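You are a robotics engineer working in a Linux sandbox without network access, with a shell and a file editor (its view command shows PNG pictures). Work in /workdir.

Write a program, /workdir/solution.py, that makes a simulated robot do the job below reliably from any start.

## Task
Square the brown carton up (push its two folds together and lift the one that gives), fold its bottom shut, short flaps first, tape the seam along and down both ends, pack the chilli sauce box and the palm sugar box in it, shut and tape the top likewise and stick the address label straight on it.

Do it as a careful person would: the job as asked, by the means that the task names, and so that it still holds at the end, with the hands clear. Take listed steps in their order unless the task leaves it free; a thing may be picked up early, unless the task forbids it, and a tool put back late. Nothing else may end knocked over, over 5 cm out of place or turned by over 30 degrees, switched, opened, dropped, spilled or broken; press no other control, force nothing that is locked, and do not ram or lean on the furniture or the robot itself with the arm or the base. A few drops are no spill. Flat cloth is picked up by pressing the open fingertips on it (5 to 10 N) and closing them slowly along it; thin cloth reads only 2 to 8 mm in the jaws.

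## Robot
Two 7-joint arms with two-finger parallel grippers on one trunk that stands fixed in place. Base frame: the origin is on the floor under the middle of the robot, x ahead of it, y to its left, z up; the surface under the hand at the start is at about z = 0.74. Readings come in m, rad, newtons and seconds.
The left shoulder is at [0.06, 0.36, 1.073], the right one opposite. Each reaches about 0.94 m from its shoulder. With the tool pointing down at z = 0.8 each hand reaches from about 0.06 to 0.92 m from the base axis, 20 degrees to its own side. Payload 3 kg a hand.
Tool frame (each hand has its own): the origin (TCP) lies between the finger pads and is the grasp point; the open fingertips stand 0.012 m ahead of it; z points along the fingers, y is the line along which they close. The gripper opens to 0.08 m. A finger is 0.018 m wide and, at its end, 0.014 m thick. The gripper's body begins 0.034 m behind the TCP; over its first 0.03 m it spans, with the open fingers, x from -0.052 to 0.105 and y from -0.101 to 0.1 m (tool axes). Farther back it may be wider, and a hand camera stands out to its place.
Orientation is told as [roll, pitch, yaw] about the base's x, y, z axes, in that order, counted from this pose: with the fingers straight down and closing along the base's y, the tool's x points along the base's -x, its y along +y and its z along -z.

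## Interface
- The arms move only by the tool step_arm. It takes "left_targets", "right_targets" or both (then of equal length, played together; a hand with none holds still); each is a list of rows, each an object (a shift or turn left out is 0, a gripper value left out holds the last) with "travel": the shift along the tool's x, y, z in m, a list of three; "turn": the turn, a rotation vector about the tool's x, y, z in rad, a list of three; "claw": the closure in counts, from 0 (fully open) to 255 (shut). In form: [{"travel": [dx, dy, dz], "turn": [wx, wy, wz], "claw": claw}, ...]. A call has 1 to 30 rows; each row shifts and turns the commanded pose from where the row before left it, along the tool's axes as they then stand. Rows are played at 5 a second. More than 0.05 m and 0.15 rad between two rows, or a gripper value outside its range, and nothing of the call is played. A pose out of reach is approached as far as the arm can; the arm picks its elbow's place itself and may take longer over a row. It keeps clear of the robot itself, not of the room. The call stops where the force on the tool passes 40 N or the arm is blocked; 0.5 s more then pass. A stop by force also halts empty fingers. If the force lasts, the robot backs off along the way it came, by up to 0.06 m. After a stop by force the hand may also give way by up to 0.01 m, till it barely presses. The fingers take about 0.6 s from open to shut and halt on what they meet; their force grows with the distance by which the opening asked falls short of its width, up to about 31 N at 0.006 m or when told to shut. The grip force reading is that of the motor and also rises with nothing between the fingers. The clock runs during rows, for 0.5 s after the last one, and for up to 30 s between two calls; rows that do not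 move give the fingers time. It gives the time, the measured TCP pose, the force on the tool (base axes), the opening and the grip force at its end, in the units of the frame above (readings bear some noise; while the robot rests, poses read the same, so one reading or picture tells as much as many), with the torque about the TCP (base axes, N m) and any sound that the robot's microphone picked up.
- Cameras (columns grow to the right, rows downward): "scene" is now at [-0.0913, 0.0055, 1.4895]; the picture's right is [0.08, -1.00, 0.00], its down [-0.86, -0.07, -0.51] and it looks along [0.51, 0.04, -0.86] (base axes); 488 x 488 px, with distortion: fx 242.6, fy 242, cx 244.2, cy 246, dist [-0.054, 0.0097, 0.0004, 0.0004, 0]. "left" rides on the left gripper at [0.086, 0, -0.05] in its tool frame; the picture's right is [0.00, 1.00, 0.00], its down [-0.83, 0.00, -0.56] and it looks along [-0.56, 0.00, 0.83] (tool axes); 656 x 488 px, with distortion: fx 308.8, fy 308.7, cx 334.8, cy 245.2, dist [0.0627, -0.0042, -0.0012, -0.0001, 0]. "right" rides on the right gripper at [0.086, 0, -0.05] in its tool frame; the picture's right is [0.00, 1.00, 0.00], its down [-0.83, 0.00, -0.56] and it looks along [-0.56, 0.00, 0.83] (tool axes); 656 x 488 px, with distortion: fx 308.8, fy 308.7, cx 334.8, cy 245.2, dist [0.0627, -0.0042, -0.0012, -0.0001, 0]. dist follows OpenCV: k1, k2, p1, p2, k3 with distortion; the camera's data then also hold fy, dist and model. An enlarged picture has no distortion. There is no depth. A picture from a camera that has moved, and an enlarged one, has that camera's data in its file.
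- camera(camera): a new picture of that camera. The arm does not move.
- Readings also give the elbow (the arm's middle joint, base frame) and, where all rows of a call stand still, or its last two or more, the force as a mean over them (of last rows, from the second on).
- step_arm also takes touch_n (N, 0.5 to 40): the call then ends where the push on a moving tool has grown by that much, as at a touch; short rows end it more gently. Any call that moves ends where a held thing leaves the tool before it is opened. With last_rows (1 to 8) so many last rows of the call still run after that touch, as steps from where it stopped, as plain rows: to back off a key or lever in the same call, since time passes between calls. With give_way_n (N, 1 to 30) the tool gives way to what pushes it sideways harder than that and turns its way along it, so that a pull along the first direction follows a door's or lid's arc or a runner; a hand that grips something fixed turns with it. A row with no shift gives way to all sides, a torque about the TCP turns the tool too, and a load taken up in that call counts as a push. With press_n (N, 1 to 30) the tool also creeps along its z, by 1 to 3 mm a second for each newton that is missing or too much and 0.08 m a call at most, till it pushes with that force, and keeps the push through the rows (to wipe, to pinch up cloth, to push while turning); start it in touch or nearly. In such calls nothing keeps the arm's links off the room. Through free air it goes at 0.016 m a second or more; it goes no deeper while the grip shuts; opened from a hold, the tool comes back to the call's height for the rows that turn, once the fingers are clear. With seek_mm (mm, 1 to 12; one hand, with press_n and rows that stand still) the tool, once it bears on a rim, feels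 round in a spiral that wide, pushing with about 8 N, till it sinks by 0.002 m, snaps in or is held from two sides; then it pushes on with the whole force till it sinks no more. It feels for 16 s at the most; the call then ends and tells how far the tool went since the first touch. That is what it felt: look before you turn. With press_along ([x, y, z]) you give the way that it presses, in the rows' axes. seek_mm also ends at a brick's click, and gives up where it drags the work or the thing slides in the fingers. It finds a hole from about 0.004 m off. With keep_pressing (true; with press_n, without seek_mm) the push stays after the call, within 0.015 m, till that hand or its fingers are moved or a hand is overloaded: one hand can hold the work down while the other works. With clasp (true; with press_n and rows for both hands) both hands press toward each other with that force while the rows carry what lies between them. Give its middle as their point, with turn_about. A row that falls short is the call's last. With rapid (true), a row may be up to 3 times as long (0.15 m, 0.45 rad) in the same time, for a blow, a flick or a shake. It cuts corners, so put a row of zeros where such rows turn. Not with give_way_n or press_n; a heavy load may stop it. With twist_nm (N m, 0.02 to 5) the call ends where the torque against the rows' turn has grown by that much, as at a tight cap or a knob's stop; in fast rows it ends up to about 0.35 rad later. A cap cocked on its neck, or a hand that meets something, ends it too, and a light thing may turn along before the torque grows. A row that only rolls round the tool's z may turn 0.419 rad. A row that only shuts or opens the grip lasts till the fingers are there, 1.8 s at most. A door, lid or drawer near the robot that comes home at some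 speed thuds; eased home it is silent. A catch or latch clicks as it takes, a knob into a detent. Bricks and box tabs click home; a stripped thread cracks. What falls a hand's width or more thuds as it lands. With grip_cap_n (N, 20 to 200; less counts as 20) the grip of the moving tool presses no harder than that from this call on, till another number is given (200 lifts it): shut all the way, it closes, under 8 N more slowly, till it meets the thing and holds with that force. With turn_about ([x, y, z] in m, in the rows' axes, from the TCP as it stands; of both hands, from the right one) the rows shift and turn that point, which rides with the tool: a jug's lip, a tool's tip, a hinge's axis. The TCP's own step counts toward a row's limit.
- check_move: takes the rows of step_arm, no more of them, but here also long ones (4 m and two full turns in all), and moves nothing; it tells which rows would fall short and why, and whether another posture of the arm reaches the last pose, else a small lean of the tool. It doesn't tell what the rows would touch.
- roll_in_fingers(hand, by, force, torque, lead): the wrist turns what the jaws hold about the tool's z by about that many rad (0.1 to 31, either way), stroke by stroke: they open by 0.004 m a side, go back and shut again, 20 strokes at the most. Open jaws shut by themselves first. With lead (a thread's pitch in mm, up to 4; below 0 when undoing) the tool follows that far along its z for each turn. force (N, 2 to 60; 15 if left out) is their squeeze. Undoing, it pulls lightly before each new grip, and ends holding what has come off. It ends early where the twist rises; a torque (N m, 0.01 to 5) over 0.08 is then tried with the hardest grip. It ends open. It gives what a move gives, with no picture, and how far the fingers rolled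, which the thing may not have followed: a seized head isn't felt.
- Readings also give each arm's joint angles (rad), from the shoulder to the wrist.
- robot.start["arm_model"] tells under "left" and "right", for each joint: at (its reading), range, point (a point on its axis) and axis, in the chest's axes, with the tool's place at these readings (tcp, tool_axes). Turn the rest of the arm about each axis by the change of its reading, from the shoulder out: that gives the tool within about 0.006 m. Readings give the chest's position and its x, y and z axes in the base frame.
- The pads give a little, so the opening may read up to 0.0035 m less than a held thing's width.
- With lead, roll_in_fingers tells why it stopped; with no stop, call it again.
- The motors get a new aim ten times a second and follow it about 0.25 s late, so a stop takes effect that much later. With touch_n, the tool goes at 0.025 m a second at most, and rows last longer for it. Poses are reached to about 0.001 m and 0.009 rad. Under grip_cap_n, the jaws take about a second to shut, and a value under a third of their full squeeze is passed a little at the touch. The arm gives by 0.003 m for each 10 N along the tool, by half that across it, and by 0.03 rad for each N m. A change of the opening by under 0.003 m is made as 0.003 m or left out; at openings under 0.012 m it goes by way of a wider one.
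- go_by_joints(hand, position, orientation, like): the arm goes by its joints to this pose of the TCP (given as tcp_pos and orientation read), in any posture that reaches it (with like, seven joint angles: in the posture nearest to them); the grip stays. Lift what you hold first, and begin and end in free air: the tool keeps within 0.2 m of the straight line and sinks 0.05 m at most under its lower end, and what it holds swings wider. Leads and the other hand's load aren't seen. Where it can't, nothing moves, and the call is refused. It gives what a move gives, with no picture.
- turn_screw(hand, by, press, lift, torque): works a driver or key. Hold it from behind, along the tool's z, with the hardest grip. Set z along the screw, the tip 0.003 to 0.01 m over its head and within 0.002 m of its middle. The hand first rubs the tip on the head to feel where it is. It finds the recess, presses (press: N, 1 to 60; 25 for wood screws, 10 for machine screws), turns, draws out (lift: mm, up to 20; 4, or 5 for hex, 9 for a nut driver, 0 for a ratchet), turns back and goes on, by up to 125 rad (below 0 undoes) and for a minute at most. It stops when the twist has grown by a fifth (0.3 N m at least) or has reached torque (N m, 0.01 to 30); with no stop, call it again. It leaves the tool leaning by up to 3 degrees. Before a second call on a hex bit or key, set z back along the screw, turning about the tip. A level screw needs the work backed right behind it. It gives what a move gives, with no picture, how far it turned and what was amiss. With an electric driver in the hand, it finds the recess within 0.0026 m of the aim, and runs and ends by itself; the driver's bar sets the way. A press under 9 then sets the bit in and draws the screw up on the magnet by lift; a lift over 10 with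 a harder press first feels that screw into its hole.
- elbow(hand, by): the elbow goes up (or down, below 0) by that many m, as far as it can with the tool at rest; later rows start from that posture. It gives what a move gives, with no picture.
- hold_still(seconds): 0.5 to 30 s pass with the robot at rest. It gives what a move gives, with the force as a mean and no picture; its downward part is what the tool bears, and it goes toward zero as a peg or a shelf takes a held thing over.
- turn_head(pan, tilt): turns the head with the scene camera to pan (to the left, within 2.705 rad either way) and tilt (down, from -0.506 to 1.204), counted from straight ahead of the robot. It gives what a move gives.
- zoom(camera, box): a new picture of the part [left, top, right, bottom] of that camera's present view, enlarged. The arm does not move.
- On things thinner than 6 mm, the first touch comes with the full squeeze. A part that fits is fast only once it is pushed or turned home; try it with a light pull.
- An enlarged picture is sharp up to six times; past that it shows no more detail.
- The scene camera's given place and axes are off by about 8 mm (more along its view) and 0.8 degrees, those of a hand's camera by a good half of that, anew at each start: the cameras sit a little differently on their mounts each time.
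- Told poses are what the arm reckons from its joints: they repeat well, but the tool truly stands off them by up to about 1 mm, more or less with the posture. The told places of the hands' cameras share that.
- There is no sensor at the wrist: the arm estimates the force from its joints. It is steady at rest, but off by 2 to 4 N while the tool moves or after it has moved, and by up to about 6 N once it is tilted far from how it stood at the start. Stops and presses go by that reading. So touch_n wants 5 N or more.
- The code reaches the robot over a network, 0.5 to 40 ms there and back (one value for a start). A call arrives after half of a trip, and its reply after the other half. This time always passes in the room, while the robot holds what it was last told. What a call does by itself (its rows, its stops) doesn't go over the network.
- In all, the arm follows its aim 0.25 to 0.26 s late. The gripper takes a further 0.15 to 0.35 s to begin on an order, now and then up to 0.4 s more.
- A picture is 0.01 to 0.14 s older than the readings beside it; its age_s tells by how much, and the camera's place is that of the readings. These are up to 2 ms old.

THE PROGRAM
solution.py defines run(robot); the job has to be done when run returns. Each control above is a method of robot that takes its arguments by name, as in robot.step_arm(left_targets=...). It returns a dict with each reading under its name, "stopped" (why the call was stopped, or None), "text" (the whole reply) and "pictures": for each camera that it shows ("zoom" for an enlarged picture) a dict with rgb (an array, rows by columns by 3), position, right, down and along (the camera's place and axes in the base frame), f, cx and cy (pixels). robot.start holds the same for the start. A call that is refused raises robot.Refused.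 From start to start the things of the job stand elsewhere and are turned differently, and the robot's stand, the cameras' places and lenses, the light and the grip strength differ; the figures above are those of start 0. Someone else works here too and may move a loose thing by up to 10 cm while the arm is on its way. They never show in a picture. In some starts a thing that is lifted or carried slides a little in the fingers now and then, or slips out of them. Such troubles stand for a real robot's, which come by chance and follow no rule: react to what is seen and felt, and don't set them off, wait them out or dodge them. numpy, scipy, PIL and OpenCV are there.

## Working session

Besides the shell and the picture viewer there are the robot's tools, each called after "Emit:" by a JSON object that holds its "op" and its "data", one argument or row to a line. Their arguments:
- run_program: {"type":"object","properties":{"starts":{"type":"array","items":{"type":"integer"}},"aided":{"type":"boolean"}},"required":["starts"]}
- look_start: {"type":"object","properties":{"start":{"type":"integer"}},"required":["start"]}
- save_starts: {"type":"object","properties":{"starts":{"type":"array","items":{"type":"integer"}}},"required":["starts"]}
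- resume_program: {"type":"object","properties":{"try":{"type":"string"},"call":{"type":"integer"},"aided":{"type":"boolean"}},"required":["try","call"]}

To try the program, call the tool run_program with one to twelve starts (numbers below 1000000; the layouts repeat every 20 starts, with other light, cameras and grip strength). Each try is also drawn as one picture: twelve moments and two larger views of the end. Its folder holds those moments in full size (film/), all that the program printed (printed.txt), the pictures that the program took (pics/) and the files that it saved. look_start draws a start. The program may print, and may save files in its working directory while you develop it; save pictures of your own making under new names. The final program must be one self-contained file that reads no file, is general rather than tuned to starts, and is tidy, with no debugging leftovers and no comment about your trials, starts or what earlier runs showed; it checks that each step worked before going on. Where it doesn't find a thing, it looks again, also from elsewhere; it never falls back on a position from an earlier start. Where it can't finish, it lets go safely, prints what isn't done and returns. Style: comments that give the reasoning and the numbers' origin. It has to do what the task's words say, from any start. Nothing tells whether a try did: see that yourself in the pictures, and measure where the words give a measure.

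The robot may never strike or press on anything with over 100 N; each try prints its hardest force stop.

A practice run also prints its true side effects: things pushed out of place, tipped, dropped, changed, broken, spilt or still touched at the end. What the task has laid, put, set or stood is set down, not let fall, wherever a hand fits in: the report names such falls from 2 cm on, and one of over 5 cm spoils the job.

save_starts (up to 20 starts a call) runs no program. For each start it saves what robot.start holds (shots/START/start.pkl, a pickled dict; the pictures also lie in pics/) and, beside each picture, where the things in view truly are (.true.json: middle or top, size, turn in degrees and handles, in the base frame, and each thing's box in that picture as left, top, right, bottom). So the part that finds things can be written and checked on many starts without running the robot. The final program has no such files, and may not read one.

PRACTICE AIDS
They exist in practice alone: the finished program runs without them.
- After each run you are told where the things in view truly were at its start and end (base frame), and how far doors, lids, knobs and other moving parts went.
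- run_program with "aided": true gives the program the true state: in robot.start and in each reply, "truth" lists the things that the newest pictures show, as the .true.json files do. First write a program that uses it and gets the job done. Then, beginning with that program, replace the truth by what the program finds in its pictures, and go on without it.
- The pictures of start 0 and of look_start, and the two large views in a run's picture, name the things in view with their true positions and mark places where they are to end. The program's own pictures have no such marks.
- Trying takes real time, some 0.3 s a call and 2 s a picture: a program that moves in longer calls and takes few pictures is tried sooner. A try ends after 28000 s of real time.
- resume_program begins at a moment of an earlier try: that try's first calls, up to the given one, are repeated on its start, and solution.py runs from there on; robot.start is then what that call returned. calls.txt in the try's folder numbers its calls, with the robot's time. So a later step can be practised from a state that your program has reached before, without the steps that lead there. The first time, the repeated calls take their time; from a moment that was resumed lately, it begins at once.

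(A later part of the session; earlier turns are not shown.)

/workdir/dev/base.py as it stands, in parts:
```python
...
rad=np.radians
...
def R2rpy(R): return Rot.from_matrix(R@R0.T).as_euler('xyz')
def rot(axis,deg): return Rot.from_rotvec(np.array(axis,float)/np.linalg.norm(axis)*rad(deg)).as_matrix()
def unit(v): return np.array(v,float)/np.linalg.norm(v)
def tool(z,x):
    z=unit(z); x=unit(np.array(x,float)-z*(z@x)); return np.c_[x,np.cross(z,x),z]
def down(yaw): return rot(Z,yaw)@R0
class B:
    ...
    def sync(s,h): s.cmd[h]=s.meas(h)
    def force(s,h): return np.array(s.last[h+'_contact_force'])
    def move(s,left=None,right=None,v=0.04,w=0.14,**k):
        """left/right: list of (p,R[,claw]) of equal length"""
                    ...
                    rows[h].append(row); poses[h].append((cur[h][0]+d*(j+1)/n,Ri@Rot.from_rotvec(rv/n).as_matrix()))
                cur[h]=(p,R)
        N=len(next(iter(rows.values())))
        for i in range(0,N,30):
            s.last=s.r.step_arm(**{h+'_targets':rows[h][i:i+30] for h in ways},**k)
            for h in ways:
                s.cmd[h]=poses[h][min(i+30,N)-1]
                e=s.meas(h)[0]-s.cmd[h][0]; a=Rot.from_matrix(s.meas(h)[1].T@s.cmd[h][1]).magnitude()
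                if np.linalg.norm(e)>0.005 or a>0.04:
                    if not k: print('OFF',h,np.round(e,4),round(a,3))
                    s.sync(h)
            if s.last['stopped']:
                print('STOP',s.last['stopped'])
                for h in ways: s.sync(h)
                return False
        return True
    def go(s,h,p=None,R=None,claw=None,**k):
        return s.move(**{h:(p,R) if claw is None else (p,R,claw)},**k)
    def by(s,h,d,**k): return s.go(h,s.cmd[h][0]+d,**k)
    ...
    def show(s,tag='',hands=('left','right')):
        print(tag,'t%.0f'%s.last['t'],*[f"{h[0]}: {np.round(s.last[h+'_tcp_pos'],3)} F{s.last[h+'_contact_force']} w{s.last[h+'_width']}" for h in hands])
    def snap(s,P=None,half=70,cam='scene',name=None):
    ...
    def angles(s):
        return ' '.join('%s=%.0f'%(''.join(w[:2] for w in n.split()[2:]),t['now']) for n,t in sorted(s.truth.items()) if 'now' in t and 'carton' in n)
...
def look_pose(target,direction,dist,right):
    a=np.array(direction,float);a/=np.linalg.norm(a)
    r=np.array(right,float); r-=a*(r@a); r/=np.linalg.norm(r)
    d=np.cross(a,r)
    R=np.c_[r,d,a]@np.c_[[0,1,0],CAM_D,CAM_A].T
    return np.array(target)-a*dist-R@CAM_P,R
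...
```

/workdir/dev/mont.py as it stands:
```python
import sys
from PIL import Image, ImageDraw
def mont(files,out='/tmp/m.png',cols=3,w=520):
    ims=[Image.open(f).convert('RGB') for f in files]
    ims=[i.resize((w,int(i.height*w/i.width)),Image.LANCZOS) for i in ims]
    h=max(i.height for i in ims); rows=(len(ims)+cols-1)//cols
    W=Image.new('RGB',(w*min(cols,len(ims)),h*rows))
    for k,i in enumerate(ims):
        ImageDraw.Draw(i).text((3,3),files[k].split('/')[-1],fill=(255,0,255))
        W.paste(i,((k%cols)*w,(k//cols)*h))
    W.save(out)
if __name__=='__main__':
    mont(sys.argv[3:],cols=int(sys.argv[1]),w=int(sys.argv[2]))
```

Emit:
{"op": "run_program", "data": {
  "starts": [17],
  "aided": true
}}

```text
start 17: the program ran to its end; ended at 18 s after 23 calls; force stops 1, the hardest at 47 N; side effects: none; picture: runs/008_start17/film.png
truly, at the start (base frame, m): brown carton middle [0.567, -0.235, 0.742], turned -76.0 degrees; chilli sauce box middle [0.446, 0.065, 0.775], turned 100.0 degrees; brown carton inside top [0.524, -0.245, 0.828], turned -76.0 degrees; palm sugar box middle [0.64, 0.181, 0.765], turned 26.0 degrees; address label middle [0.64, 0.007, 0.815], turned -73.0 degrees; label feeder middle [0.665, 0.015, 0.777], turned -73.0 degrees; brown carton back bottom flap middle [0.516, -0.422, 0.752], turned to 0.0 degrees (shut 90.0, open 0.0); brown carton back wall middle [0.607, -0.4, 0.752], turned to 178.0 degrees (shut 90.0, open 0.0); brown carton front bottom flap middle [0.476, -0.257, 0.742], turned to 0.0 degrees (shut 90.0, open 0.0); brown carton back top flap middle [0.698, -0.378, 0.752], turned to 0.0 degrees (shut 90.0, open 0.0); brown carton left bottom flap middle [0.472, -0.222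, 0.749], turned to 0.0 degrees (shut 90.0, open 0.0); brown carton left wall middle [0.559, -0.201, 0.749], turned to 2.0 degrees (shut 90.0, open 0.0); brown carton front top flap middle [0.658, -0.213, 0.742], turned to 0.0 degrees (shut 90.0, open 0.0); brown carton left top flap middle [0.646, -0.18, 0.749], turned to 0.0 degrees (shut 90.0, open 0.0); jar lid middle [0.615, 0.47, 0.755], turned -90.0 degrees; red tape gun middle [0.574, -0.645, 0.769], turned -8.0 degrees
truly, at the end (base frame, m): brown carton middle [0.562, -0.22, 0.742], turned -77.0 degrees; chilli sauce box middle [0.446, 0.065, 0.775], turned 100.0 degrees; brown carton inside top [0.519, -0.231, 0.829], turned -77.0 degrees; palm sugar box middle [0.64, 0.181, 0.765], turned 26.0 degrees; address label middle [0.64, 0.007, 0.815], turned -73.0 degrees; brown carton left wall middle [0.554, -0.186, 0.749], turned to 2.0 degrees (shut 90.0, open 0.0); brown carton left top flap middle [0.642, -0.165, 0.748], turned to 0.3 degrees (shut 90.0, open 0.0); brown carton left bottom flap middle [0.467, -0.207, 0.748], turned to 0.3 degrees (shut 90.0, open 0.0); red tape gun middle [0.574, -0.645, 0.769], turned -8.0 degrees; brown carton front top flap middle [0.654, -0.199, 0.742], turned to -0.0 degrees (shut 90.0, open 0.0); brown carton front bottom flap middle [0.471, -0.242, 0.742], turned to -0.0 degrees (shut 90.0, open 0.0); label feeder middle [0.665, 0.015, 0.777], turned -73.0 degrees; brown carton back wall middle [0.602, -0.386, 0.752], turned to 178.0 degrees (shut 90.0, open 0.0); brown carton back top flap middle [0.693, -0.364, 0.751], turned to 0.4 degrees (shut 90.0, open 0.0); brown carton back bottom flap middle [0.51, -0.407, 0.751], turned to 0.4 degrees (shut 90.0,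 open 0.0); leaflet middle [0.889, -0.317, 0.873], turned -86.0 degrees
truly, parts that move: brown carton back bottom flap turns from 90 (shut) to 0 (open) degrees: 0 at the start, 0 to 0.4 on the way, 0.4 at the end; brown carton back wall turns from 90 (shut) to 0 (open) degrees: 178 at the start, 177.9 to 178 on the way, 178 at the end; brown carton front bottom flap turns from 90 (shut) to 0 (open) degrees: 0 at the start, 0 to 0 on the way, -0 at the end; brown carton back top flap turns from 90 (shut) to 0 (open) degrees: 0 at the start, 0 to 0.4 on the way, 0.4 at the end; brown carton left bottom flap turns from 90 (shut) to 0 (open) degrees: 0 at the start, 0 to 0.3 on the way, 0.3 at the end; brown carton left wall turns from 90 (shut) to 0 (open) degrees: 2 at the start, 2 to 2.1 on the way, 2 at the end; brown carton front top flap turns from 90 (shut) to 0 (open) degrees: 0 at the start, 0 to 0 on the way, -0 at the end; brown carton left top flap turns from 90 (shut) to 0 (open) degrees: 0 at the start, 0 to 0.3 on the way, 0.3 at the end
 t6 l: [ 0.535 -0.104  0.753] F[0.1, 0.8, 1.3] w0.0801 r: [ 0.642 -0.537  0.754] F[0.7, 3.2, 3.1] w0.0801
push t8 l: [ 0.535 -0.104  0.753] F[0.1, 0.9, 1.3] w0.0801 r: [ 0.638 -0.521  0.754] F[1.6, -0.6, -0.2] w0.0801
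push t9 l: [ 0.535 -0.104  0.753] F[0.0, 2.7, 1.4] w0.0801 r: [ 0.637 -0.52   0.754] F[1.9, -1.9, 0.7] w0.0801
push t9 l: [ 0.535 -0.103  0.753] F[-0.1, 4.7, 1.7] w0.0801 r: [ 0.637 -0.519  0.754] F[1.4, -4.5, -1.1] w0.0801
push t10 l: [ 0.535 -0.103  0.753] F[-1.1, 5.7, 2.0] w0.0801 r: [ 0.637 -0.518  0.754] F[1.3, -5.3, -0.4] w0.0801
push t11 l: [ 0.535 -0.102  0.753] F[-1.5, 8.1, 2.8] w0.0801 r: [ 0.637 -0.517  0.754] F[2.3, -7.4, -1.2] w0.0801
OFF right [ 0.0002 -0.0057  0.0003] 0.007
push t12 l: [ 0.535 -0.1    0.753] F[-3.6, 10.7, 4.7] w0.0801 r: [ 0.636 -0.516  0.754] F[3.5, -12.4, -0.9] w0.0801
babofl=0 batofl=0 bawa=178 frbofl=0 frtofl=0 lebofl=0 letofl=0 lewa=2 ribofl=-0
5 t12 l: [ 0.535 -0.1    0.753] F[-2.9, 10.9, 3.5] w0.0801 r: [ 0.636 -0.515  0.763] F[2.5, -13.5, -0.2] w0.0801
10 t13 l: [ 0.535 -0.1    0.753] F[-2.0, 11.6, 2.7] w0.0801 r: [ 0.636 -0.515  0.778] F[6.6, -10.8, -1.3] w0.0801
15 t14 l: [ 0.535 -0.099  0.753] F[-3.4, 13.2, 2.9] w0.0801 r: [ 0.635 -0.513  0.793] F[5.8, -11.4, 0.0] w0.0801
20 t15 l: [ 0.535 -0.099  0.753] F[-4.6, 15.2, 3.8] w0.0801 r: [ 0.635 -0.51   0.809] F[6.5, -17.5, 0.3] w0.0801
babofl=0 batofl=0 bawa=178 frbofl=0 frtofl=0 lebofl=0 letofl=0 lewa=2 ribofl=-0
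OFF right [ 0.0019 -0.0087  0.0045] 0.01
30 t16 l: [ 0.534 -0.096  0.753] F[-8.0, 21.5, 5.3] w0.0801 r: [ 0.632 -0.503  0.838] F[9.0, -28.5, 7.7] w0.0801
OFF right [ 0.0041 -0.0188 -0.0084] 0.007
STOP stopped in row 3 (right hand): the force on the tool passed its limit at 47 N (the readings are from after the stop); the commanded pose is now the measured one
40 t17 l: [ 0.534 -0.094  0.753] F[-0.7, 0.1, 0.7] w0.0801 r: [ 0.63  -0.496  0.849] F[0.1, 1.1, 0.6] w0.0801
babofl=0 batofl=0 bawa=178 frbofl=-0 frtofl=-0 lebofl=0 letofl=0 lewa=2 ribofl=-0
 t18 l: [ 0.535 -0.094  0.753] F[0.3, 0.0, 0.2] w0.0801 r: [ 0.642 -0.546  0.849] F[0.9, 0.4, 1.6] w0.0801
babofl=0 batofl=0 bawa=178 frbofl=-0 frtofl=-0 lebofl=0 letofl=0 lewa=2
```

```bash
cd /workdir; rm -f /tmp/m.png; python3 dev/mont.py 2 600 runs/008_start17/pics/*zoom.png
```

```text
(no output)
```

View /tmp/m.png

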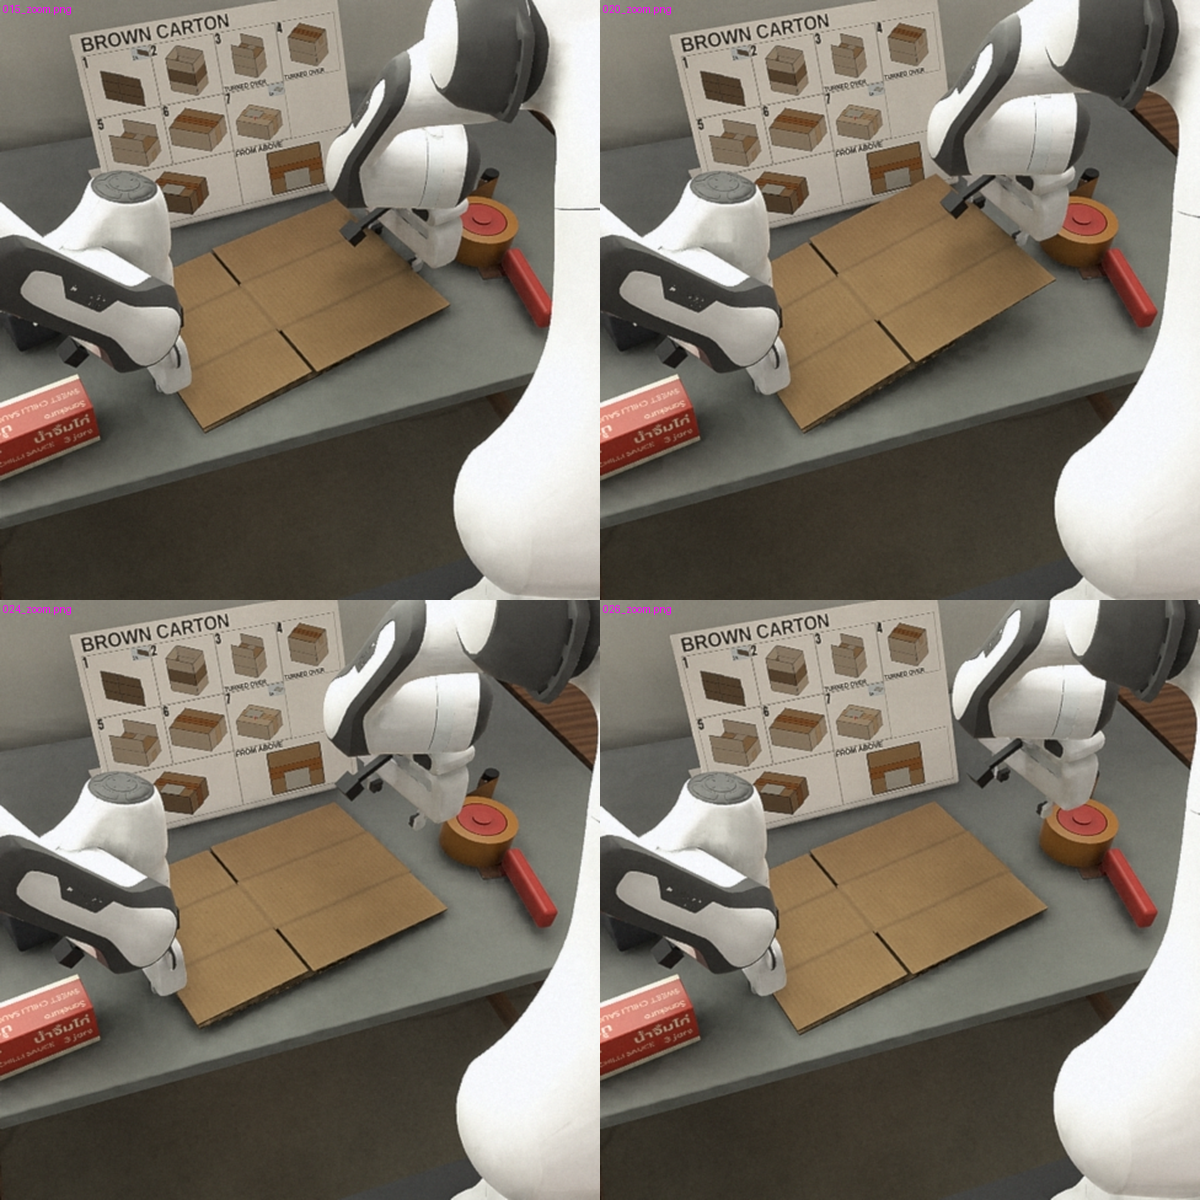

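```bash
cd /workdir; rm -f /tmp/m.png; cat > /tmp/m.py <<'E'
def run(robot):
    b=B(robot)
    C=np.array([0.567,-0.235,0.74]); yaw=14   # start 17
    Q=rot(Z,yaw); x,y=Q[:,0],Q[:,1]
    Lf=C+0.12*y; H=C-0.12*y; Rf=H-0.17*y
    b.go('left',[0.45,0.3,1.05],down(0))
    for T,off in((Rf,-0.003),(Lf,0.003)):
        T=T+0.006*Z-0.05*x
        p,R=look_pose(T+off*y,x-0.35*Z,0.24,y); print(p,R2rpy(R))
        b.go('right',p+0.1*Z,R); b.go('right',p,R); b.show()
        b.snap(T-0.02*x,35,'right')
        b.by('right',0.1*Z)
    for T in (Rf,Lf):
        p,R=look_pose(T,-Z,0.16,y)
        b.go('right',p+0.1*Z,R); b.go('right',p,R); b.show()
        b.snap(T-0.04*x,45,'right')
        b.by('right',0.1*Z)
E
cat dev/base.py /tmp/m.py > solution.py
```

```text
(no output)
```

Emit:
{"op": "run_program", "data": {
  "starts": [17]
}}

```text
start 17: the program ran to its end; ended at 26 s after 21 calls; force stops 0; side effects: none; picture: runs/009_start17/film.png
truly, at the start (base frame, m): brown carton middle [0.567, -0.235, 0.742], turned -76.0 degrees; chilli sauce box middle [0.446, 0.065, 0.775], turned 100.0 degrees; brown carton inside top [0.524, -0.245, 0.828], turned -76.0 degrees; palm sugar box middle [0.64, 0.181, 0.765], turned 26.0 degrees; address label middle [0.64, 0.007, 0.815], turned -73.0 degrees; label feeder middle [0.665, 0.015, 0.777], turned -73.0 degrees; brown carton back bottom flap middle [0.516, -0.422, 0.752], turned to 0.0 degrees (shut 90.0, open 0.0); brown carton back wall middle [0.607, -0.4, 0.752], turned to 178.0 degrees (shut 90.0, open 0.0); brown carton front bottom flap middle [0.476, -0.257, 0.742], turned to 0.0 degrees (shut 90.0, open 0.0); brown carton back top flap middle [0.698, -0.378, 0.752], turned to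 0.0 degrees (shut 90.0, open 0.0); brown carton left bottom flap middle [0.472, -0.222, 0.749], turned to 0.0 degrees (shut 90.0, open 0.0); brown carton left wall middle [0.559, -0.201, 0.749], turned to 2.0 degrees (shut 90.0, open 0.0); brown carton front top flap middle [0.658, -0.213, 0.742], turned to 0.0 degrees (shut 90.0, open 0.0); brown carton left top flap middle [0.646, -0.18, 0.749], turned to 0.0 degrees (shut 90.0, open 0.0); jar lid middle [0.615, 0.47, 0.755], turned -90.0 degrees; red tape gun middle [0.574, -0.645, 0.769], turned -8.0 degrees
truly, at the end (base frame, m): brown carton middle [0.567, -0.235, 0.742], turned -76.0 degrees; chilli sauce box middle [0.446, 0.065, 0.775], turned 100.0 degrees; brown carton inside top [0.524, -0.245, 0.828], turned -76.0 degrees; palm sugar box middle [0.64, 0.181, 0.765], turned 26.0 degrees; address label middle [0.64, 0.007, 0.815], turned -73.0 degrees; brown carton left wall middle [0.559, -0.201, 0.749], turned to 2.0 degrees (shut 90.0, open 0.0); brown carton left top flap middle [0.646, -0.18, 0.749], turned to 0.0 degrees (shut 90.0, open 0.0); label feeder middle [0.665, 0.015, 0.777], turned -73.0 degrees; brown carton front top flap middle [0.658, -0.213, 0.742], turned to 0.0 degrees (shut 90.0, open 0.0); brown carton left bottom flap middle [0.472, -0.222, 0.749], turned to 0.0 degrees (shut 90.0, open 0.0); brown carton front bottom flap middle [0.476, -0.257, 0.742], turned to 0.0 degrees (shut 90.0, open 0.0); brown carton back wall middle [0.607, -0.4, 0.752], turned to 178.0 degrees (shut 90.0, open 0.0); brown carton back top flap middle [0.698, -0.378, 0.752], turned to 0.0 degrees (shut 90.0, open 0.0); brown carton back bottom flap middle [0.516, -0.422, 0.752], turned to 0.0 degrees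 (shut 90.0, open 0.0); leaflet middle [0.889, -0.317, 0.873], turned -86.0 degrees; jar lid middle [0.615, 0.47, 0.755], turned -90.0 degrees
truly, parts that move: brown carton back bottom flap turns from 90 (shut) to 0 (open) degrees: 0 at the start, 0 to 0 on the way, 0 at the end; brown carton back wall turns from 90 (shut) to 0 (open) degrees: 178 at the start, 178 to 178 on the way, 178 at the end; brown carton front bottom flap turns from 90 (shut) to 0 (open) degrees: 0 at the start, 0 to 0 on the way, 0 at the end; brown carton back top flap turns from 90 (shut) to 0 (open) degrees: 0 at the start, 0 to 0 on the way, 0 at the end; brown carton left bottom flap turns from 90 (shut) to 0 (open) degrees: 0 at the start, 0 to 0 on the way, 0 at the end; brown carton left wall turns from 90 (shut) to 0 (open) degrees: 2 at the start, 2 to 2 on the way, 2 at the end; brown carton front top flap turns from 90 (shut) to 0 (open) degrees: 0 at the start, 0 to 0 on the way, 0 at the end; brown carton left top flap turns from 90 (shut) to 0 (open) degrees: 0 at the start, 0 to 0 on the way, 0 at the end
[ 0.46546881 -0.56228436  0.83659533] [ 0.         -0.64057879  0.2443461 ]
 t5 l: [0.45 0.3  1.05] F[-0.1, 0.2, 0.1] w0.0801 r: [ 0.466 -0.562  0.836] F[0.5, 2.4, 1.4] w0.0801
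[ 0.36482931 -0.15864134  0.83659533] [ 0.         -0.64057879  0.2443461 ]
 t12 l: [0.45 0.3  1.05] F[-0.9, 0.0, -0.1] w0.0801 r: [ 0.365 -0.159  0.836] F[-0.7, -0.1, 1.3] w0.0801
 t20 l: [0.45 0.3  1.05] F[0.9, 1.0, -0.5] w0.0801 r: [ 0.679 -0.506  0.811] F[2.1, 2.6, 2.0] w0.0801
 t25 l: [0.45 0.3  1.05] F[-0.1, 0.1, 0.9] w0.0801 r: [ 0.58  -0.108  0.811] F[1.8, 0.7, 0.8] w0.0801
```

```bash
cd /workdir; python3 dev/mont.py 2 600 $(ls -d runs/* | tail -1)/pics/*zoom.png
```

```text
(no output)
```

View /tmp/m.png

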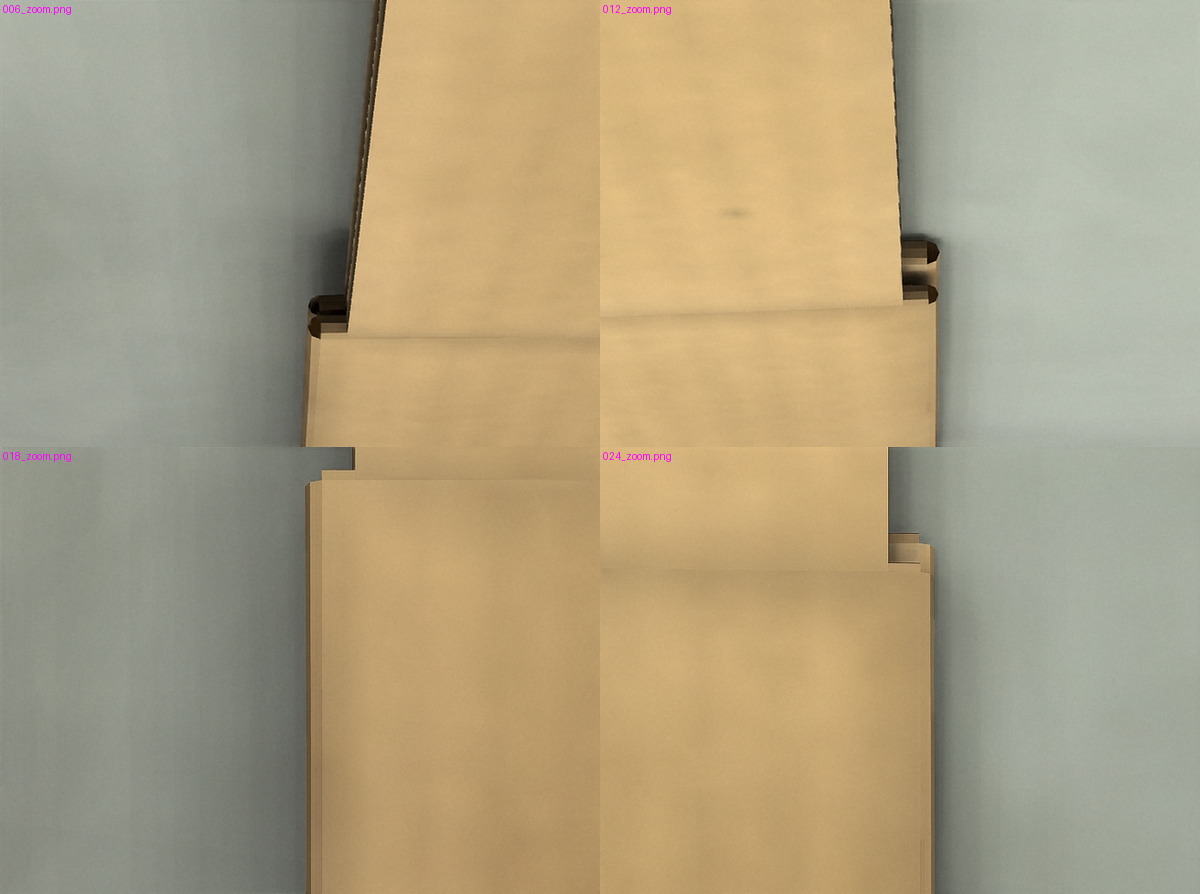

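```bash
cd /workdir; rm -f /tmp/m.png; python3 - <<'E'
s=open('/workdir/dev/base.py').read()
s=s.replace("""                if np.linalg.norm(e)>0.005 or a>0.04:
                    if not k: print('OFF',h,np.round(e,4),round(a,3))
                    s.sync(h)
""","""                f=np.linalg.norm(s.force(h))
                if 'press_n' in k or 'give_way_n' in k: s.sync(h)
                elif np.linalg.norm(e)>0.004+0.0006*f or a>0.04+0.004*f:
                    print('OFF',h,np.round(e,4),round(a,3),s.last['text'].split('head pan')[1].split('\\n',1)[1:])
                    s.sync(h)
""")
open('/workdir/dev/base.py','w').write(s)
E
cat > /tmp/m.py <<'E'
def run(robot):
    b=B(robot)
    robot.turn_head(pan=-0.3,tilt=0.85)
    C=np.array([0.567,-0.235,0.74]); yaw=14   # start 17
    Q=rot(Z,yaw); x,y=Q[:,0],Q[:,1]
    Lf=C+0.12*y; H=C-0.12*y; Rf=H-0.17*y
    RL=down(yaw+90); RR=down(yaw-90)
    b.move((Lf+0.014*y+0.2*Z,RL,60),(Rf-0.02*y+0.2*Z,RR,60))
    b.move((Lf+0.017*y+0.03*Z,RL),(Rf-0.02*y+0.03*Z,RR))
    b.move((Lf+0.017*y+0.013*Z,RL),(Rf-0.02*y+0.013*Z,RR),v=0.005)
    b.show()
    b.by('right',y*0.014)
    for i in range(12):
        b.by('right',y*0.004); b.show('push')
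        if b.force('right')@y<-20: break
    b.snap(C-0.08*Y,90); print(b.angles())
    p=b.cmd['left'][0].copy()
    for th in (3,6,10,15,20,25,30):
        if not b.go('left',p+0.24*(-y*(1-np.cos(rad(th)))+Z*(np.sin(rad(th)))),v=0.01): break
        b.show(th)
        if th in(6,15,30): b.snap(C-0.08*Y,90); print(b.angles())
    b.snap(C-0.08*Y,90); print(b.angles())
E
cat dev/base.py /tmp/m.py > solution.py
```

```text
(no output)
```

Emit:
{"op": "run_program", "data": {
  "starts": [17],
  "aided": true
}}

```text
start 17: the program ran to its end; ended at 21 s after 24 calls; force stops 0; side effects: kit carton is still touched; kit carton back is still touched; picture: runs/010_start17/film.png
truly, at the start (base frame, m): brown carton middle [0.567, -0.235, 0.742], turned -76.0 degrees; chilli sauce box middle [0.446, 0.065, 0.775], turned 100.0 degrees; brown carton inside top [0.524, -0.245, 0.828], turned -76.0 degrees; palm sugar box middle [0.64, 0.181, 0.765], turned 26.0 degrees; address label middle [0.64, 0.007, 0.815], turned -73.0 degrees; label feeder middle [0.665, 0.015, 0.777], turned -73.0 degrees; brown carton back bottom flap middle [0.516, -0.422, 0.752], turned to 0.0 degrees (shut 90.0, open 0.0); brown carton back wall middle [0.607, -0.4, 0.752], turned to 178.0 degrees (shut 90.0, open 0.0); brown carton front bottom flap middle [0.476, -0.257, 0.742], turned to 0.0 degrees (shut 90.0, open 0.0); brown carton back top flap middle [0.698, -0.378, 0.752], turned to 0.0 degrees (shut 90.0, open 0.0); brown carton left bottom flap middle [0.472, -0.222, 0.749], turned to 0.0 degrees (shut 90.0, open 0.0); brown carton left wall middle [0.559, -0.201, 0.749], turned to 2.0 degrees (shut 90.0, open 0.0); brown carton front top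 flap middle [0.658, -0.213, 0.742], turned to 0.0 degrees (shut 90.0, open 0.0); brown carton left top flap middle [0.646, -0.18, 0.749], turned to 0.0 degrees (shut 90.0, open 0.0); jar lid middle [0.615, 0.47, 0.755], turned -90.0 degrees; red tape gun middle [0.574, -0.645, 0.769], turned -8.0 degrees
truly, at the end (base frame, m): brown carton middle [0.568, -0.234, 0.803], turned -77.0 degrees; brown carton inside top [0.535, -0.287, 0.878], turned -77.0 degrees; palm sugar box middle [0.64, 0.181, 0.765], turned 26.0 degrees; address label middle [0.64, 0.007, 0.815], turned -73.0 degrees; brown carton left wall middle [0.564, -0.217, 0.872], turned to 33.5 degrees (shut 90.0, open 0.0); brown carton right wall middle [0.611, -0.418, 0.746], turned to 33.5 degrees (shut 90.0, open 0.0); brown carton back wall middle [0.607, -0.401, 0.815], turned to 146.5 degrees (shut 90.0, open 0.0); brown carton left top flap middle [0.651, -0.196, 0.872], turned to 0.0 degrees (shut 90.0, open 0.0); brown carton right top flap middle [0.699, -0.397, 0.746], turned to 0.0 degrees (shut 90.0, open 0.0); brown carton left bottom flap middle [0.476, -0.238, 0.872], turned to 0.0 degrees (shut 90.0, open 0.0); brown carton right bottom flap middle [0.524, -0.438, 0.746], turned to 0.1 degrees (shut 90.0, open 0.0); red tape gun middle [0.574, -0.645, 0.769], turned -8.0 degrees; brown carton back top flap middle [0.699, -0.379, 0.815], turned to 0.0 degrees (shut 90.0, open 0.0); brown carton back bottom flap middle [0.516, -0.422, 0.815], turned to 0.0 degrees (shut 90.0, open 0.0); brown carton front top flap middle [0.659, -0.212, 0.803], turned to 0.0 degrees (shut 90.0, open 0.0); brown carton front bottom flap middle [0.477, -0.255, 0.803], turned to 0.0 degrees (shut 90.0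, open 0.0)
truly, parts that move: brown carton back bottom flap turns from 90 (shut) to 0 (open) degrees: 0 at the start, 0 to 0 on the way, 0 at the end; brown carton back wall turns from 90 (shut) to 0 (open) degrees: 178 at the start, 146.5 to 178 on the way, 146.5 at the end; brown carton front bottom flap turns from 90 (shut) to 0 (open) degrees: 0 at the start, 0 to 0 on the way, 0 at the end; brown carton back top flap turns from 90 (shut) to 0 (open) degrees: 0 at the start, 0 to 0 on the way, 0 at the end; brown carton left bottom flap turns from 90 (shut) to 0 (open) degrees: 0 at the start, 0 to 0 on the way, 0 at the end; brown carton left wall turns from 90 (shut) to 0 (open) degrees: 2 at the start, 2 to 33.5 on the way, 33.5 at the end; brown carton front top flap turns from 90 (shut) to 0 (open) degrees: 0 at the start, 0 to 0 on the way, 0 at the end; brown carton left top flap turns from 90 (shut) to 0 (open) degrees: 0 at the start, 0 to 0 on the way, 0 at the end
 t9 l: [ 0.534 -0.102  0.753] F[0.3, 0.4, 0.6] w0.061 r: [ 0.642 -0.536  0.752] F[1.9, 2.7, 0.8] w0.061
push t10 l: [ 0.534 -0.102  0.753] F[0.2, 0.1, 0.7] w0.061 r: [ 0.637 -0.519  0.752] F[1.8, 0.0, 0.5] w0.061
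push t11 l: [ 0.534 -0.101  0.753] F[-0.7, 1.9, 0.9] w0.061 r: [ 0.637 -0.516  0.753] F[2.3, -1.4, 1.0] w0.061
push t12 l: [ 0.534 -0.099  0.753] F[-2.4, 6.6, 1.2] w0.061 r: [ 0.636 -0.514  0.754] F[6.3, -7.1, 1.3] w0.061
push t12 l: [ 0.534 -0.097  0.753] F[-4.2, 10.1, 1.7] w0.061 r: [ 0.635 -0.513  0.754] F[4.5, -13.0, -0.6] w0.0609
push t13 l: [ 0.534 -0.095  0.753] F[-5.3, 15.2, 2.9] w0.061 r: [ 0.635 -0.511  0.754] F[6.9, -15.3, -0.6] w0.0609
push t14 l: [ 0.535 -0.094  0.753] F[-6.8, 19.7, 3.7] w0.061 r: [ 0.634 -0.51   0.754] F[6.9, -20.1, -0.5] w0.0609
babofl=0 batofl=0 bawa=178 frbofl=0 frtofl=0 lebofl=0 letofl=0 lewa=2 ribofl=-0
3 t15 l: [ 0.534 -0.093  0.763] F[-6.6, 22.1, -0.6] w0.061 r: [ 0.634 -0.509  0.755] F[8.3, -20.1, -0.1] w0.0609
6 t16 l: [ 0.535 -0.094  0.776] F[-5.5, 20.4, -1.5] w0.061 r: [ 0.634 -0.509  0.755] F[8.4, -20.5, -0.2] w0.0609
babofl=0 batofl=0 bawa=172 frbofl=0 frtofl=0 lebofl=0 letofl=0 lewa=8 ribofl=0
10 t17 l: [ 0.536 -0.096  0.793] F[-7.8, 23.9, -0.6] w0.061 r: [ 0.634 -0.51   0.755] F[8.6, -21.4, -0.5] w0.0609
15 t18 l: [ 0.537 -0.101  0.815] F[-6.6, 23.4, 2.3] w0.061 r: [ 0.634 -0.51   0.755] F[9.1, -21.7, -0.7] w0.0609
babofl=0 batofl=0 bawa=163 frbofl=0 frtofl=0 lebofl=0 letofl=0 lewa=17 ribofl=0
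20 t19 l: [ 0.539 -0.107  0.837] F[-7.5, 26.3, 5.7] w0.061 r: [ 0.634 -0.51   0.755] F[9.0, -22.7, -0.1] w0.0609
25 t20 l: [ 0.54  -0.116  0.858] F[-5.7, 23.3, 8.4] w0.061 r: [ 0.634 -0.511  0.755] F[9.5, -23.4, -0.7] w0.0609
30 t21 l: [ 0.543 -0.125  0.876] F[-5.9, 24.9, 7.9] w0.061 r: [ 0.634 -0.511  0.755] F[8.0, -22.9, 0.5] w0.0609
babofl=0 batofl=0 bawa=146 frbofl=0 frtofl=0 lebofl=0 letofl=0 lewa=34 ribofl=0 riwa=34
babofl=0 batofl=0 bawa=146 frbofl=0 frtofl=0 lebofl=0 letofl=0 lewa=34 ribofl=0 riwa=34
```

```bash
cd /workdir; tail -3 runs/010_start17/calls.txt; cat > /tmp/m.py <<'E'
def run(robot):
    b=B(robot)
    C=np.array([0.567,-0.235,0.74]); yaw=14   # start 17
    Q=rot(Z,yaw); x,y=Q[:,0],Q[:,1]
    for i in range(4):
        b.move((b.cmd['left'][0]+0.005*y,None),(b.cmd['right'][0]-0.005*y,None)); b.show()
        b.snap(C-0.08*Y,90); print(b.angles())
    b.move((b.cmd['left'][0]+0.05*y+0.05*Z,None),(b.cmd['right'][0]-0.02*y+0.03*Z,None)); b.show()
    b.snap(C-0.08*Y,90); print(b.angles())
    robot.hold_still(seconds=10)
    b.snap(C-0.08*Y,90); print(b.angles())
E
cat dev/base.py /tmp/m.py > solution.py
```

```text
22 21.2 s step_arm
23 21.3 s zoom
24 21.3 s zoom
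```

Emit:
{"op": "resume_program", "data": {
  "try": "010_start17",
  "call": 24,
  "aided": true
}}

```text
start 17: the program ran to its end; ended at 36 s after 13 calls; force stops 0; side effects: none; picture: runs/011_start17/film.png
truly, at the start (base frame, m): brown carton middle [0.567, -0.235, 0.742], turned -76.0 degrees; chilli sauce box middle [0.446, 0.065, 0.775], turned 100.0 degrees; brown carton inside top [0.524, -0.245, 0.828], turned -76.0 degrees; palm sugar box middle [0.64, 0.181, 0.765], turned 26.0 degrees; address label middle [0.64, 0.007, 0.815], turned -73.0 degrees; label feeder middle [0.665, 0.015, 0.777], turned -73.0 degrees; brown carton back bottom flap middle [0.516, -0.422, 0.752], turned to 0.0 degrees (shut 90.0, open 0.0); brown carton back wall middle [0.607, -0.4, 0.752], turned to 178.0 degrees (shut 90.0, open 0.0); brown carton front bottom flap middle [0.476, -0.257, 0.742], turned to 0.0 degrees (shut 90.0, open 0.0); brown carton back top flap middle [0.698, -0.378, 0.752], turned to 0.0 degrees (shut 90.0, open 0.0); brown carton left bottom flap middle [0.472, -0.222, 0.749], turned to 0.0 degrees (shut 90.0, open 0.0); brown carton left wall middle [0.559, -0.201, 0.749], turned to 2.0 degrees (shut 90.0, open 0.0); brown carton front top flap middle [0.658, -0.213, 0.742], turned to 0.0 degrees (shut 90.0, open 0.0); brown carton left top flap middle [0.646, -0.18, 0.749], turned to 0.0 degrees (shut 90.0, open 0.0); jar lid middle [0.615, 0.47, 0.755], turned -90.0 degrees; red tape gun middle [0.574, -0.645, 0.769], turned -8.0 degrees
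truly, at the end (base frame, m): brown carton middle [0.564, -0.221, 0.742], turned -76.0 degrees; brown carton inside top [0.52, -0.232, 0.829], turned -76.0 degrees; palm sugar box middle [0.64, 0.181, 0.765], turned 26.0 degrees; address label middle [0.64, 0.007, 0.815], turned -73.0 degrees; red tape gun middle [0.574, -0.645, 0.769], turned -8.0 degrees; brown carton right bottom flap middle [0.525, -0.441, 0.75], turned to 0.1 degrees (shut 90.0, open 0.0); brown carton back wall middle [0.604, -0.385, 0.762], turned to 174.3 degrees (shut 90.0, open 0.0); brown carton back top flap middle [0.695, -0.363, 0.762], turned to 0.0 degrees (shut 90.0, open 0.0); brown carton back bottom flap middle [0.513, -0.408, 0.762], turned to 0.0 degrees (shut 90.0, open 0.0); brown carton left wall middle [0.555, -0.186, 0.754], turned to 5.7 degrees (shut 90.0, open 0.0); label feeder middle [0.665, 0.015, 0.777], turned -73.0 degrees; brown carton left bottom flap middle [0.468, -0.208, 0.754], turned to 0.4 degrees (shut 90.0, open 0.0); brown carton left top flap middle [0.642, -0.165, 0.754], turned to 0.4 degrees (shut 90.0, open 0.0); brown carton front bottom flap middle [0.473, -0.243, 0.742], turned to -0.0 degrees (shut 90.0, open 0.0); brown carton front top flap middle [0.655, -0.199, 0.742], turned to -0.0 degrees (shut 90.0, open 0.0); leaflet middle [0.889, -0.317, 0.873], turned -86.0 degrees
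truly, parts that move: brown carton back bottom flap turns from 90 (shut) to 0 (open) degrees: 0 at the start, 0 to 0 on the way, 0 at the end; brown carton back wall turns from 90 (shut) to 0 (open) degrees: 178 at the start, 146.5 to 178 on the way, 174.3 at the end; brown carton front bottom flap turns from 90 (shut) to 0 (open) degrees: 0 at the start, 0 to 0 on the way, -0 at the end; brown carton back top flap turns from 90 (shut) to 0 (open) degrees: 0 at the start, 0 to 0 on the way, 0 at the end; brown carton left bottom flap turns from 90 (shut) to 0 (open) degrees: 0 at the start, 0 to 0.4 on the way, 0.4 at the end; brown carton left wall turns from 90 (shut) to 0 (open) degrees: 2 at the start, 2 to 33.5 on the way, 5.7 at the end; brown carton front top flap turns from 90 (shut) to 0 (open) degrees: 0 at the start, 0 to 0 on the way, -0 at the end; brown carton left top flap turns from 90 (shut) to 0 (open) degrees: 0 at the start, 0 to 0.4 on the way, 0.4 at the end
 t22 l: [ 0.542 -0.124  0.875] F[-3.2, 13.7, 4.8] w0.061 r: [ 0.634 -0.51   0.754] F[4.4, -12.7, 1.0] w0.0609
babofl=0 batofl=0 bawa=147 frbofl=0 frtofl=0 lebofl=0 letofl=0 lewa=33 ribofl=0 riwa=33
OFF left [-0.0007 -0.0075 -0.0031] 0.013 []
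OFF right [-0.0009  0.0103 -0.0024] 0.013 []
 t23 l: [ 0.54  -0.122  0.873] F[-0.4, 4.2, -0.1] w0.061 r: [ 0.635 -0.51   0.753] F[0.7, -1.3, -1.4] w0.061
babofl=0 batofl=0 bawa=149 frbofl=0 frtofl=0 lebofl=0 letofl=0 lewa=31 ribofl=0 riwa=31
 t24 l: [ 0.538 -0.118  0.873] F[0.1, 0.3, -0.7] w0.061 r: [ 0.636 -0.513  0.752] F[0.4, 3.1, 0.5] w0.061
babofl=0 batofl=0 bawa=159 frbofl=0 frtofl=0 lebofl=0 letofl=0 lewa=21 ribofl=0 riwa=21
 t24 l: [ 0.537 -0.114  0.873] F[1.2, -0.9, 0.0] w0.061 r: [ 0.637 -0.519  0.752] F[2.0, 3.4, -0.4] w0.061
babofl=0 batofl=0 bawa=174 frbofl=-0 frtofl=-0 lebofl=0 letofl=0 lewa=6 ribofl=0
 t25 l: [ 0.525 -0.066  0.922] F[-0.1, -0.3, 0.0] w0.061 r: [ 0.642 -0.538  0.782] F[2.4, 0.2, -0.3] w0.061
babofl=0 batofl=0 bawa=174 frbofl=-0 frtofl=-0 lebofl=0 letofl=0 lewa=6 ribofl=0
babofl=0 batofl=0 bawa=174 frbofl=-0 frtofl=-0 lebofl=0 letofl=0 lewa=6 ribofl=0
```

```bash
cd /workdir; rm -f /tmp/m.png; cat > /tmp/m.py <<'E'
def run(robot):
    b=B(robot)
    robot.turn_head(pan=-0.3,tilt=0.85)
    C=np.array([0.567,-0.235,0.74]); yaw=14   # start 17
    Q=rot(Z,yaw); x,y=Q[:,0],Q[:,1]
    H0=C-0.12*y+0.0015*y
    def poses(psi,phi,over,gl,gr,shift,dz=0):
        H=H0+shift*y+(0.002+dz)*Z
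        L=H+0.237*(np.cos(rad(phi))*y+np.sin(rad(phi))*Z); R=H+0.167*(-np.cos(rad(psi))*y+np.sin(rad(psi))*Z)
        d=unit(L-R); out=[]
        for P,s,g in((L,1,gl),(R,-1,gr)):
            zt=-(np.cos(rad(g))*Z+np.sin(rad(g))*s*y); Rt=tool(zt,s*y)
            out.append((P+Rt@[0.011,0,0]-0.0065*zt-s*d*over/2,Rt))
        return out
    l,r=poses(2,0,-0.016,-8,-3,0)
    up=lambda q,h:(np.r_[q[0][:2],h],q[1],60)
    b.move(up(l,0.95),up(r,0.95))
    b.move(up(l,0.775),up(r,0.775))
    b.move(up(l,0.754),up(r,0.753),v=0.005)
    l,r=poses(2,0,0.016,-8,-3,0)
    b.move(up(l,0.754),up(r,0.753),v=0.003); b.show()
    for a in [(1,5,.016,-8,-3,0),(1,15,.014,-5,0,0),(1,30,.010,0,0,0.0),(10,40,.006,0,5,0.03),(20,50,.004,0,15,0.06),(30,60,.004,0,25,0.08),(35,70,.004,-3,30,0.09),(40,80,.004,-8,35,0.1),(25,80,.004,-8,35,0.1),(10,80,.0,-8,38,0.1)]:
        l,r=poses(*a)
        if not b.move(l,r,v=0.01): break
        b.show(a[:2])
        if a[1]>20: b.snap(C-0.08*Y+0.1*Z,90); print(b.angles())
    b.move((l[0]+0.04*y+0.02*Z,None),(r[0]-0.03*y+0.01*Z,None),v=0.005)
    b.snap(C-0.08*Y+0.1*Z,90); print(b.angles())
E
cat dev/base.py /tmp/m.py > solution.py
```

```text
(no output)
```

Emit:
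{"op": "run_program", "data": {
  "starts": [17],
  "aided": true
}}

```text
start 17: the program ran to its end; ended at 26 s after 26 calls; force stops 0; side effects: none; picture: runs/012_start17/film.png
truly, at the start (base frame, m): brown carton middle [0.567, -0.235, 0.742], turned -76.0 degrees; chilli sauce box middle [0.446, 0.065, 0.775], turned 100.0 degrees; brown carton inside top [0.524, -0.245, 0.828], turned -76.0 degrees; palm sugar box middle [0.64, 0.181, 0.765], turned 26.0 degrees; address label middle [0.64, 0.007, 0.815], turned -73.0 degrees; label feeder middle [0.665, 0.015, 0.777], turned -73.0 degrees; brown carton back bottom flap middle [0.516, -0.422, 0.752], turned to 0.0 degrees (shut 90.0, open 0.0); brown carton back wall middle [0.607, -0.4, 0.752], turned to 178.0 degrees (shut 90.0, open 0.0); brown carton front bottom flap middle [0.476, -0.257, 0.742], turned to 0.0 degrees (shut 90.0, open 0.0); brown carton back top flap middle [0.698, -0.378, 0.752], turned to 0.0 degrees (shut 90.0, open 0.0); brown carton left bottom flap middle [0.472, -0.222, 0.749], turned to 0.0 degrees (shut 90.0, open 0.0); brown carton left wall middle [0.559, -0.201, 0.749], turned to 2.0 degrees (shut 90.0, open 0.0); brown carton front top flap middle [0.658, -0.213, 0.742], turned to 0.0 degrees (shut 90.0, open 0.0); brown carton left top flap middle [0.646, -0.18, 0.749], turned to 0.0 degrees (shut 90.0, open 0.0); jar lid middle [0.615, 0.47, 0.755], turned -90.0 degrees; red tape gun middle [0.574, -0.645, 0.769], turned -8.0 degrees
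truly, at the end (base frame, m): brown carton middle [0.547, -0.161, 0.786], turned -74.0 degrees; chilli sauce box middle [0.446, 0.065, 0.775], turned 100.0 degrees; brown carton inside top [0.513, -0.203, 0.866], turned -74.0 degrees; palm sugar box middle [0.64, 0.181, 0.765], turned 26.0 degrees; address label middle [0.64, 0.007, 0.815], turned -73.0 degrees; brown carton right wall middle [0.599, -0.348, 0.767], turned to 39.1 degrees (shut 90.0, open 0.0); brown carton right bottom flap middle [0.513, -0.372, 0.767], turned to 0.3 degrees (shut 90.0, open 0.0); brown carton right top flap middle [0.686, -0.323, 0.767], turned to 0.0 degrees (shut 90.0, open 0.0); brown carton left wall middle [0.539, -0.131, 0.859], turned to 39.1 degrees (shut 90.0, open 0.0); brown carton back wall middle [0.591, -0.318, 0.84], turned to 140.9 degrees (shut 90.0, open 0.0); brown carton left top flap middle [0.625, -0.107, 0.859], turned to 0.0 degrees (shut 90.0, open 0.0); brown carton left bottom flap middle [0.452, -0.156, 0.859], turned to 0.0 degrees (shut 90.0, open 0.0); brown carton back bottom flap middle [0.501, -0.343, 0.84], turned to 0.0 degrees (shut 90.0, open 0.0); brown carton back top flap middle [0.681, -0.293, 0.84], turned to 0.0 degrees (shut 90.0, open 0.0); red tape gun middle [0.574, -0.645, 0.769], turned -8.0 degrees; brown carton front top flap middle [0.637, -0.136, 0.786], turned to 1.2 degrees (shut 90.0, open 0.0)
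truly, parts that move: brown carton back bottom flap turns from 90 (shut) to 0 (open) degrees: 0 at the start, 0 to 0 on the way, 0 at the end; brown carton back wall turns from 90 (shut) to 0 (open) degrees: 178 at the start, 56.3 to 178 on the way, 140.9 at the end; brown carton front bottom flap turns from 90 (shut) to 0 (open) degrees: 0 at the start, 0 to 0.1 on the way, 0 at the end; brown carton back top flap turns from 90 (shut) to 0 (open) degrees: 0 at the start, 0 to 0 on the way, 0 at the end; brown carton left bottom flap turns from 90 (shut) to 0 (open) degrees: 0 at the start, 0 to 0 on the way, 0 at the end; brown carton left wall turns from 90 (shut) to 0 (open) degrees: 2 at the start, 2 to 123.7 on the way, 39.1 at the end; brown carton front top flap turns from 90 (shut) to 0 (open) degrees: 0 at the start, 0 to 1.2 on the way, 1.2 at the end; brown carton left top flap turns from 90 (shut) to 0 (open) degrees: 0 at the start, 0 to 0 on the way, 0 at the end
 t9 l: [ 0.537 -0.11   0.754] F[-8.4, 21.4, 7.9] w0.061 r: [ 0.638 -0.525  0.754] F[7.7, -18.0, 0.2] w0.061
(1, 5) t10 l: [ 0.538 -0.11   0.765] F[-5.3, 20.7, -1.6] w0.061 r: [ 0.638 -0.524  0.754] F[6.7, -17.5, 1.0] w0.061
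(1, 15) t11 l: [ 0.539 -0.117  0.807] F[-6.0, 20.2, 2.5] w0.061 r: [ 0.638 -0.526  0.754] F[7.9, -19.2, 0.7] w0.061
(1, 30) t13 l: [ 0.545 -0.139  0.867] F[-5.2, 21.7, 7.4] w0.061 r: [ 0.639 -0.529  0.755] F[8.7, -18.5, -1.6] w0.061
babofl=0 batofl=0 bawa=149 frbofl=0 frtofl=-0 lebofl=0 letofl=0 lewa=31 ribofl=0 riwa=31
(10, 40) t14 l: [ 0.543 -0.133  0.903] F[-3.2, 13.2, 6.5] w0.061 r: [ 0.632 -0.497  0.78 ] F[5.7, -15.0, 2.1] w0.061
babofl=0 batofl=0 bawa=130 frtofl=-0 lebofl=0 letofl=0 lewa=50 ribofl=0 ritofl=0 riwa=50
(20, 50) t16 l: [ 0.542 -0.133  0.932] F[-3.5, 8.0, 7.4] w0.061 r: [ 0.624 -0.461  0.807] F[4.9, -13.4, 3.3] w0.061
babofl=0 batofl=0 bawa=109 frbofl=0 frtofl=-0 lebofl=0 letofl=0 lewa=71 ribofl=0 ritofl=0 riwa=71
(30, 60) t18 l: [ 0.546 -0.148  0.954] F[-0.4, 3.8, 2.8] w0.061 r: [ 0.615 -0.427  0.83 ] F[4.2, -3.5, 4.0] w0.061
babofl=0 batofl=0 bawa=87 frbofl=0 frtofl=-0 lebofl=0 letofl=0 lewa=93 ribofl=0 riwa=93
(35, 70) t19 l: [ 0.551 -0.174  0.971] F[-0.3, 5.4, 2.2] w0.061 r: [ 0.61  -0.408  0.839] F[3.5, -2.1, 1.7] w0.061
babofl=0 batofl=0 bawa=72 frbofl=0 frtofl=-0 lebofl=0 letofl=0 lewa=108 ribofl=0 ritofl=0 riwa=108
(40, 80) t20 l: [ 0.561 -0.205  0.988] F[-2.2, 6.2, 10.6] w0.061 r: [ 0.606 -0.392  0.851] F[6.5, -6.9, 1.6] w0.061
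babofl=0 batofl=0 bawa=56 frbofl=0 frtofl=-0 lebofl=0 letofl=0 lewa=124 ribofl=0 ritofl=0 riwa=124
(25, 80) t22 l: [ 0.56  -0.203  0.986] F[-1.2, 5.3, 9.0] w0.061 r: [ 0.613 -0.417  0.817] F[5.4, -8.0, 8.2] w0.061
babofl=0 batofl=0 bawa=72 frbofl=0 frtofl=-0 lebofl=0 letofl=0 lewa=108 ribofl=0 ritofl=0 riwa=108
(10, 80) t23 l: [ 0.559 -0.202  0.988] F[-0.9, 4.3, 9.4] w0.061 r: [ 0.615 -0.43   0.772] F[5.0, -5.4, 3.9] w0.061
babofl=0 batofl=0 bawa=88 frbofl=0 frtofl=-0 lebofl=0 letofl=0 lewa=92 ribofl=0 ritofl=0 riwa=92
babofl=0 batofl=0 bawa=141 frtofl=1 lebofl=0 letofl=0 lewa=39 ribofl=0 ritofl=0 riwa=39
```

```bash
cd /workdir; python3 dev/mont.py 3 400 $(ls -d runs/* | tail -1)/pics/*zoom.png
```

```text
(no output)
```

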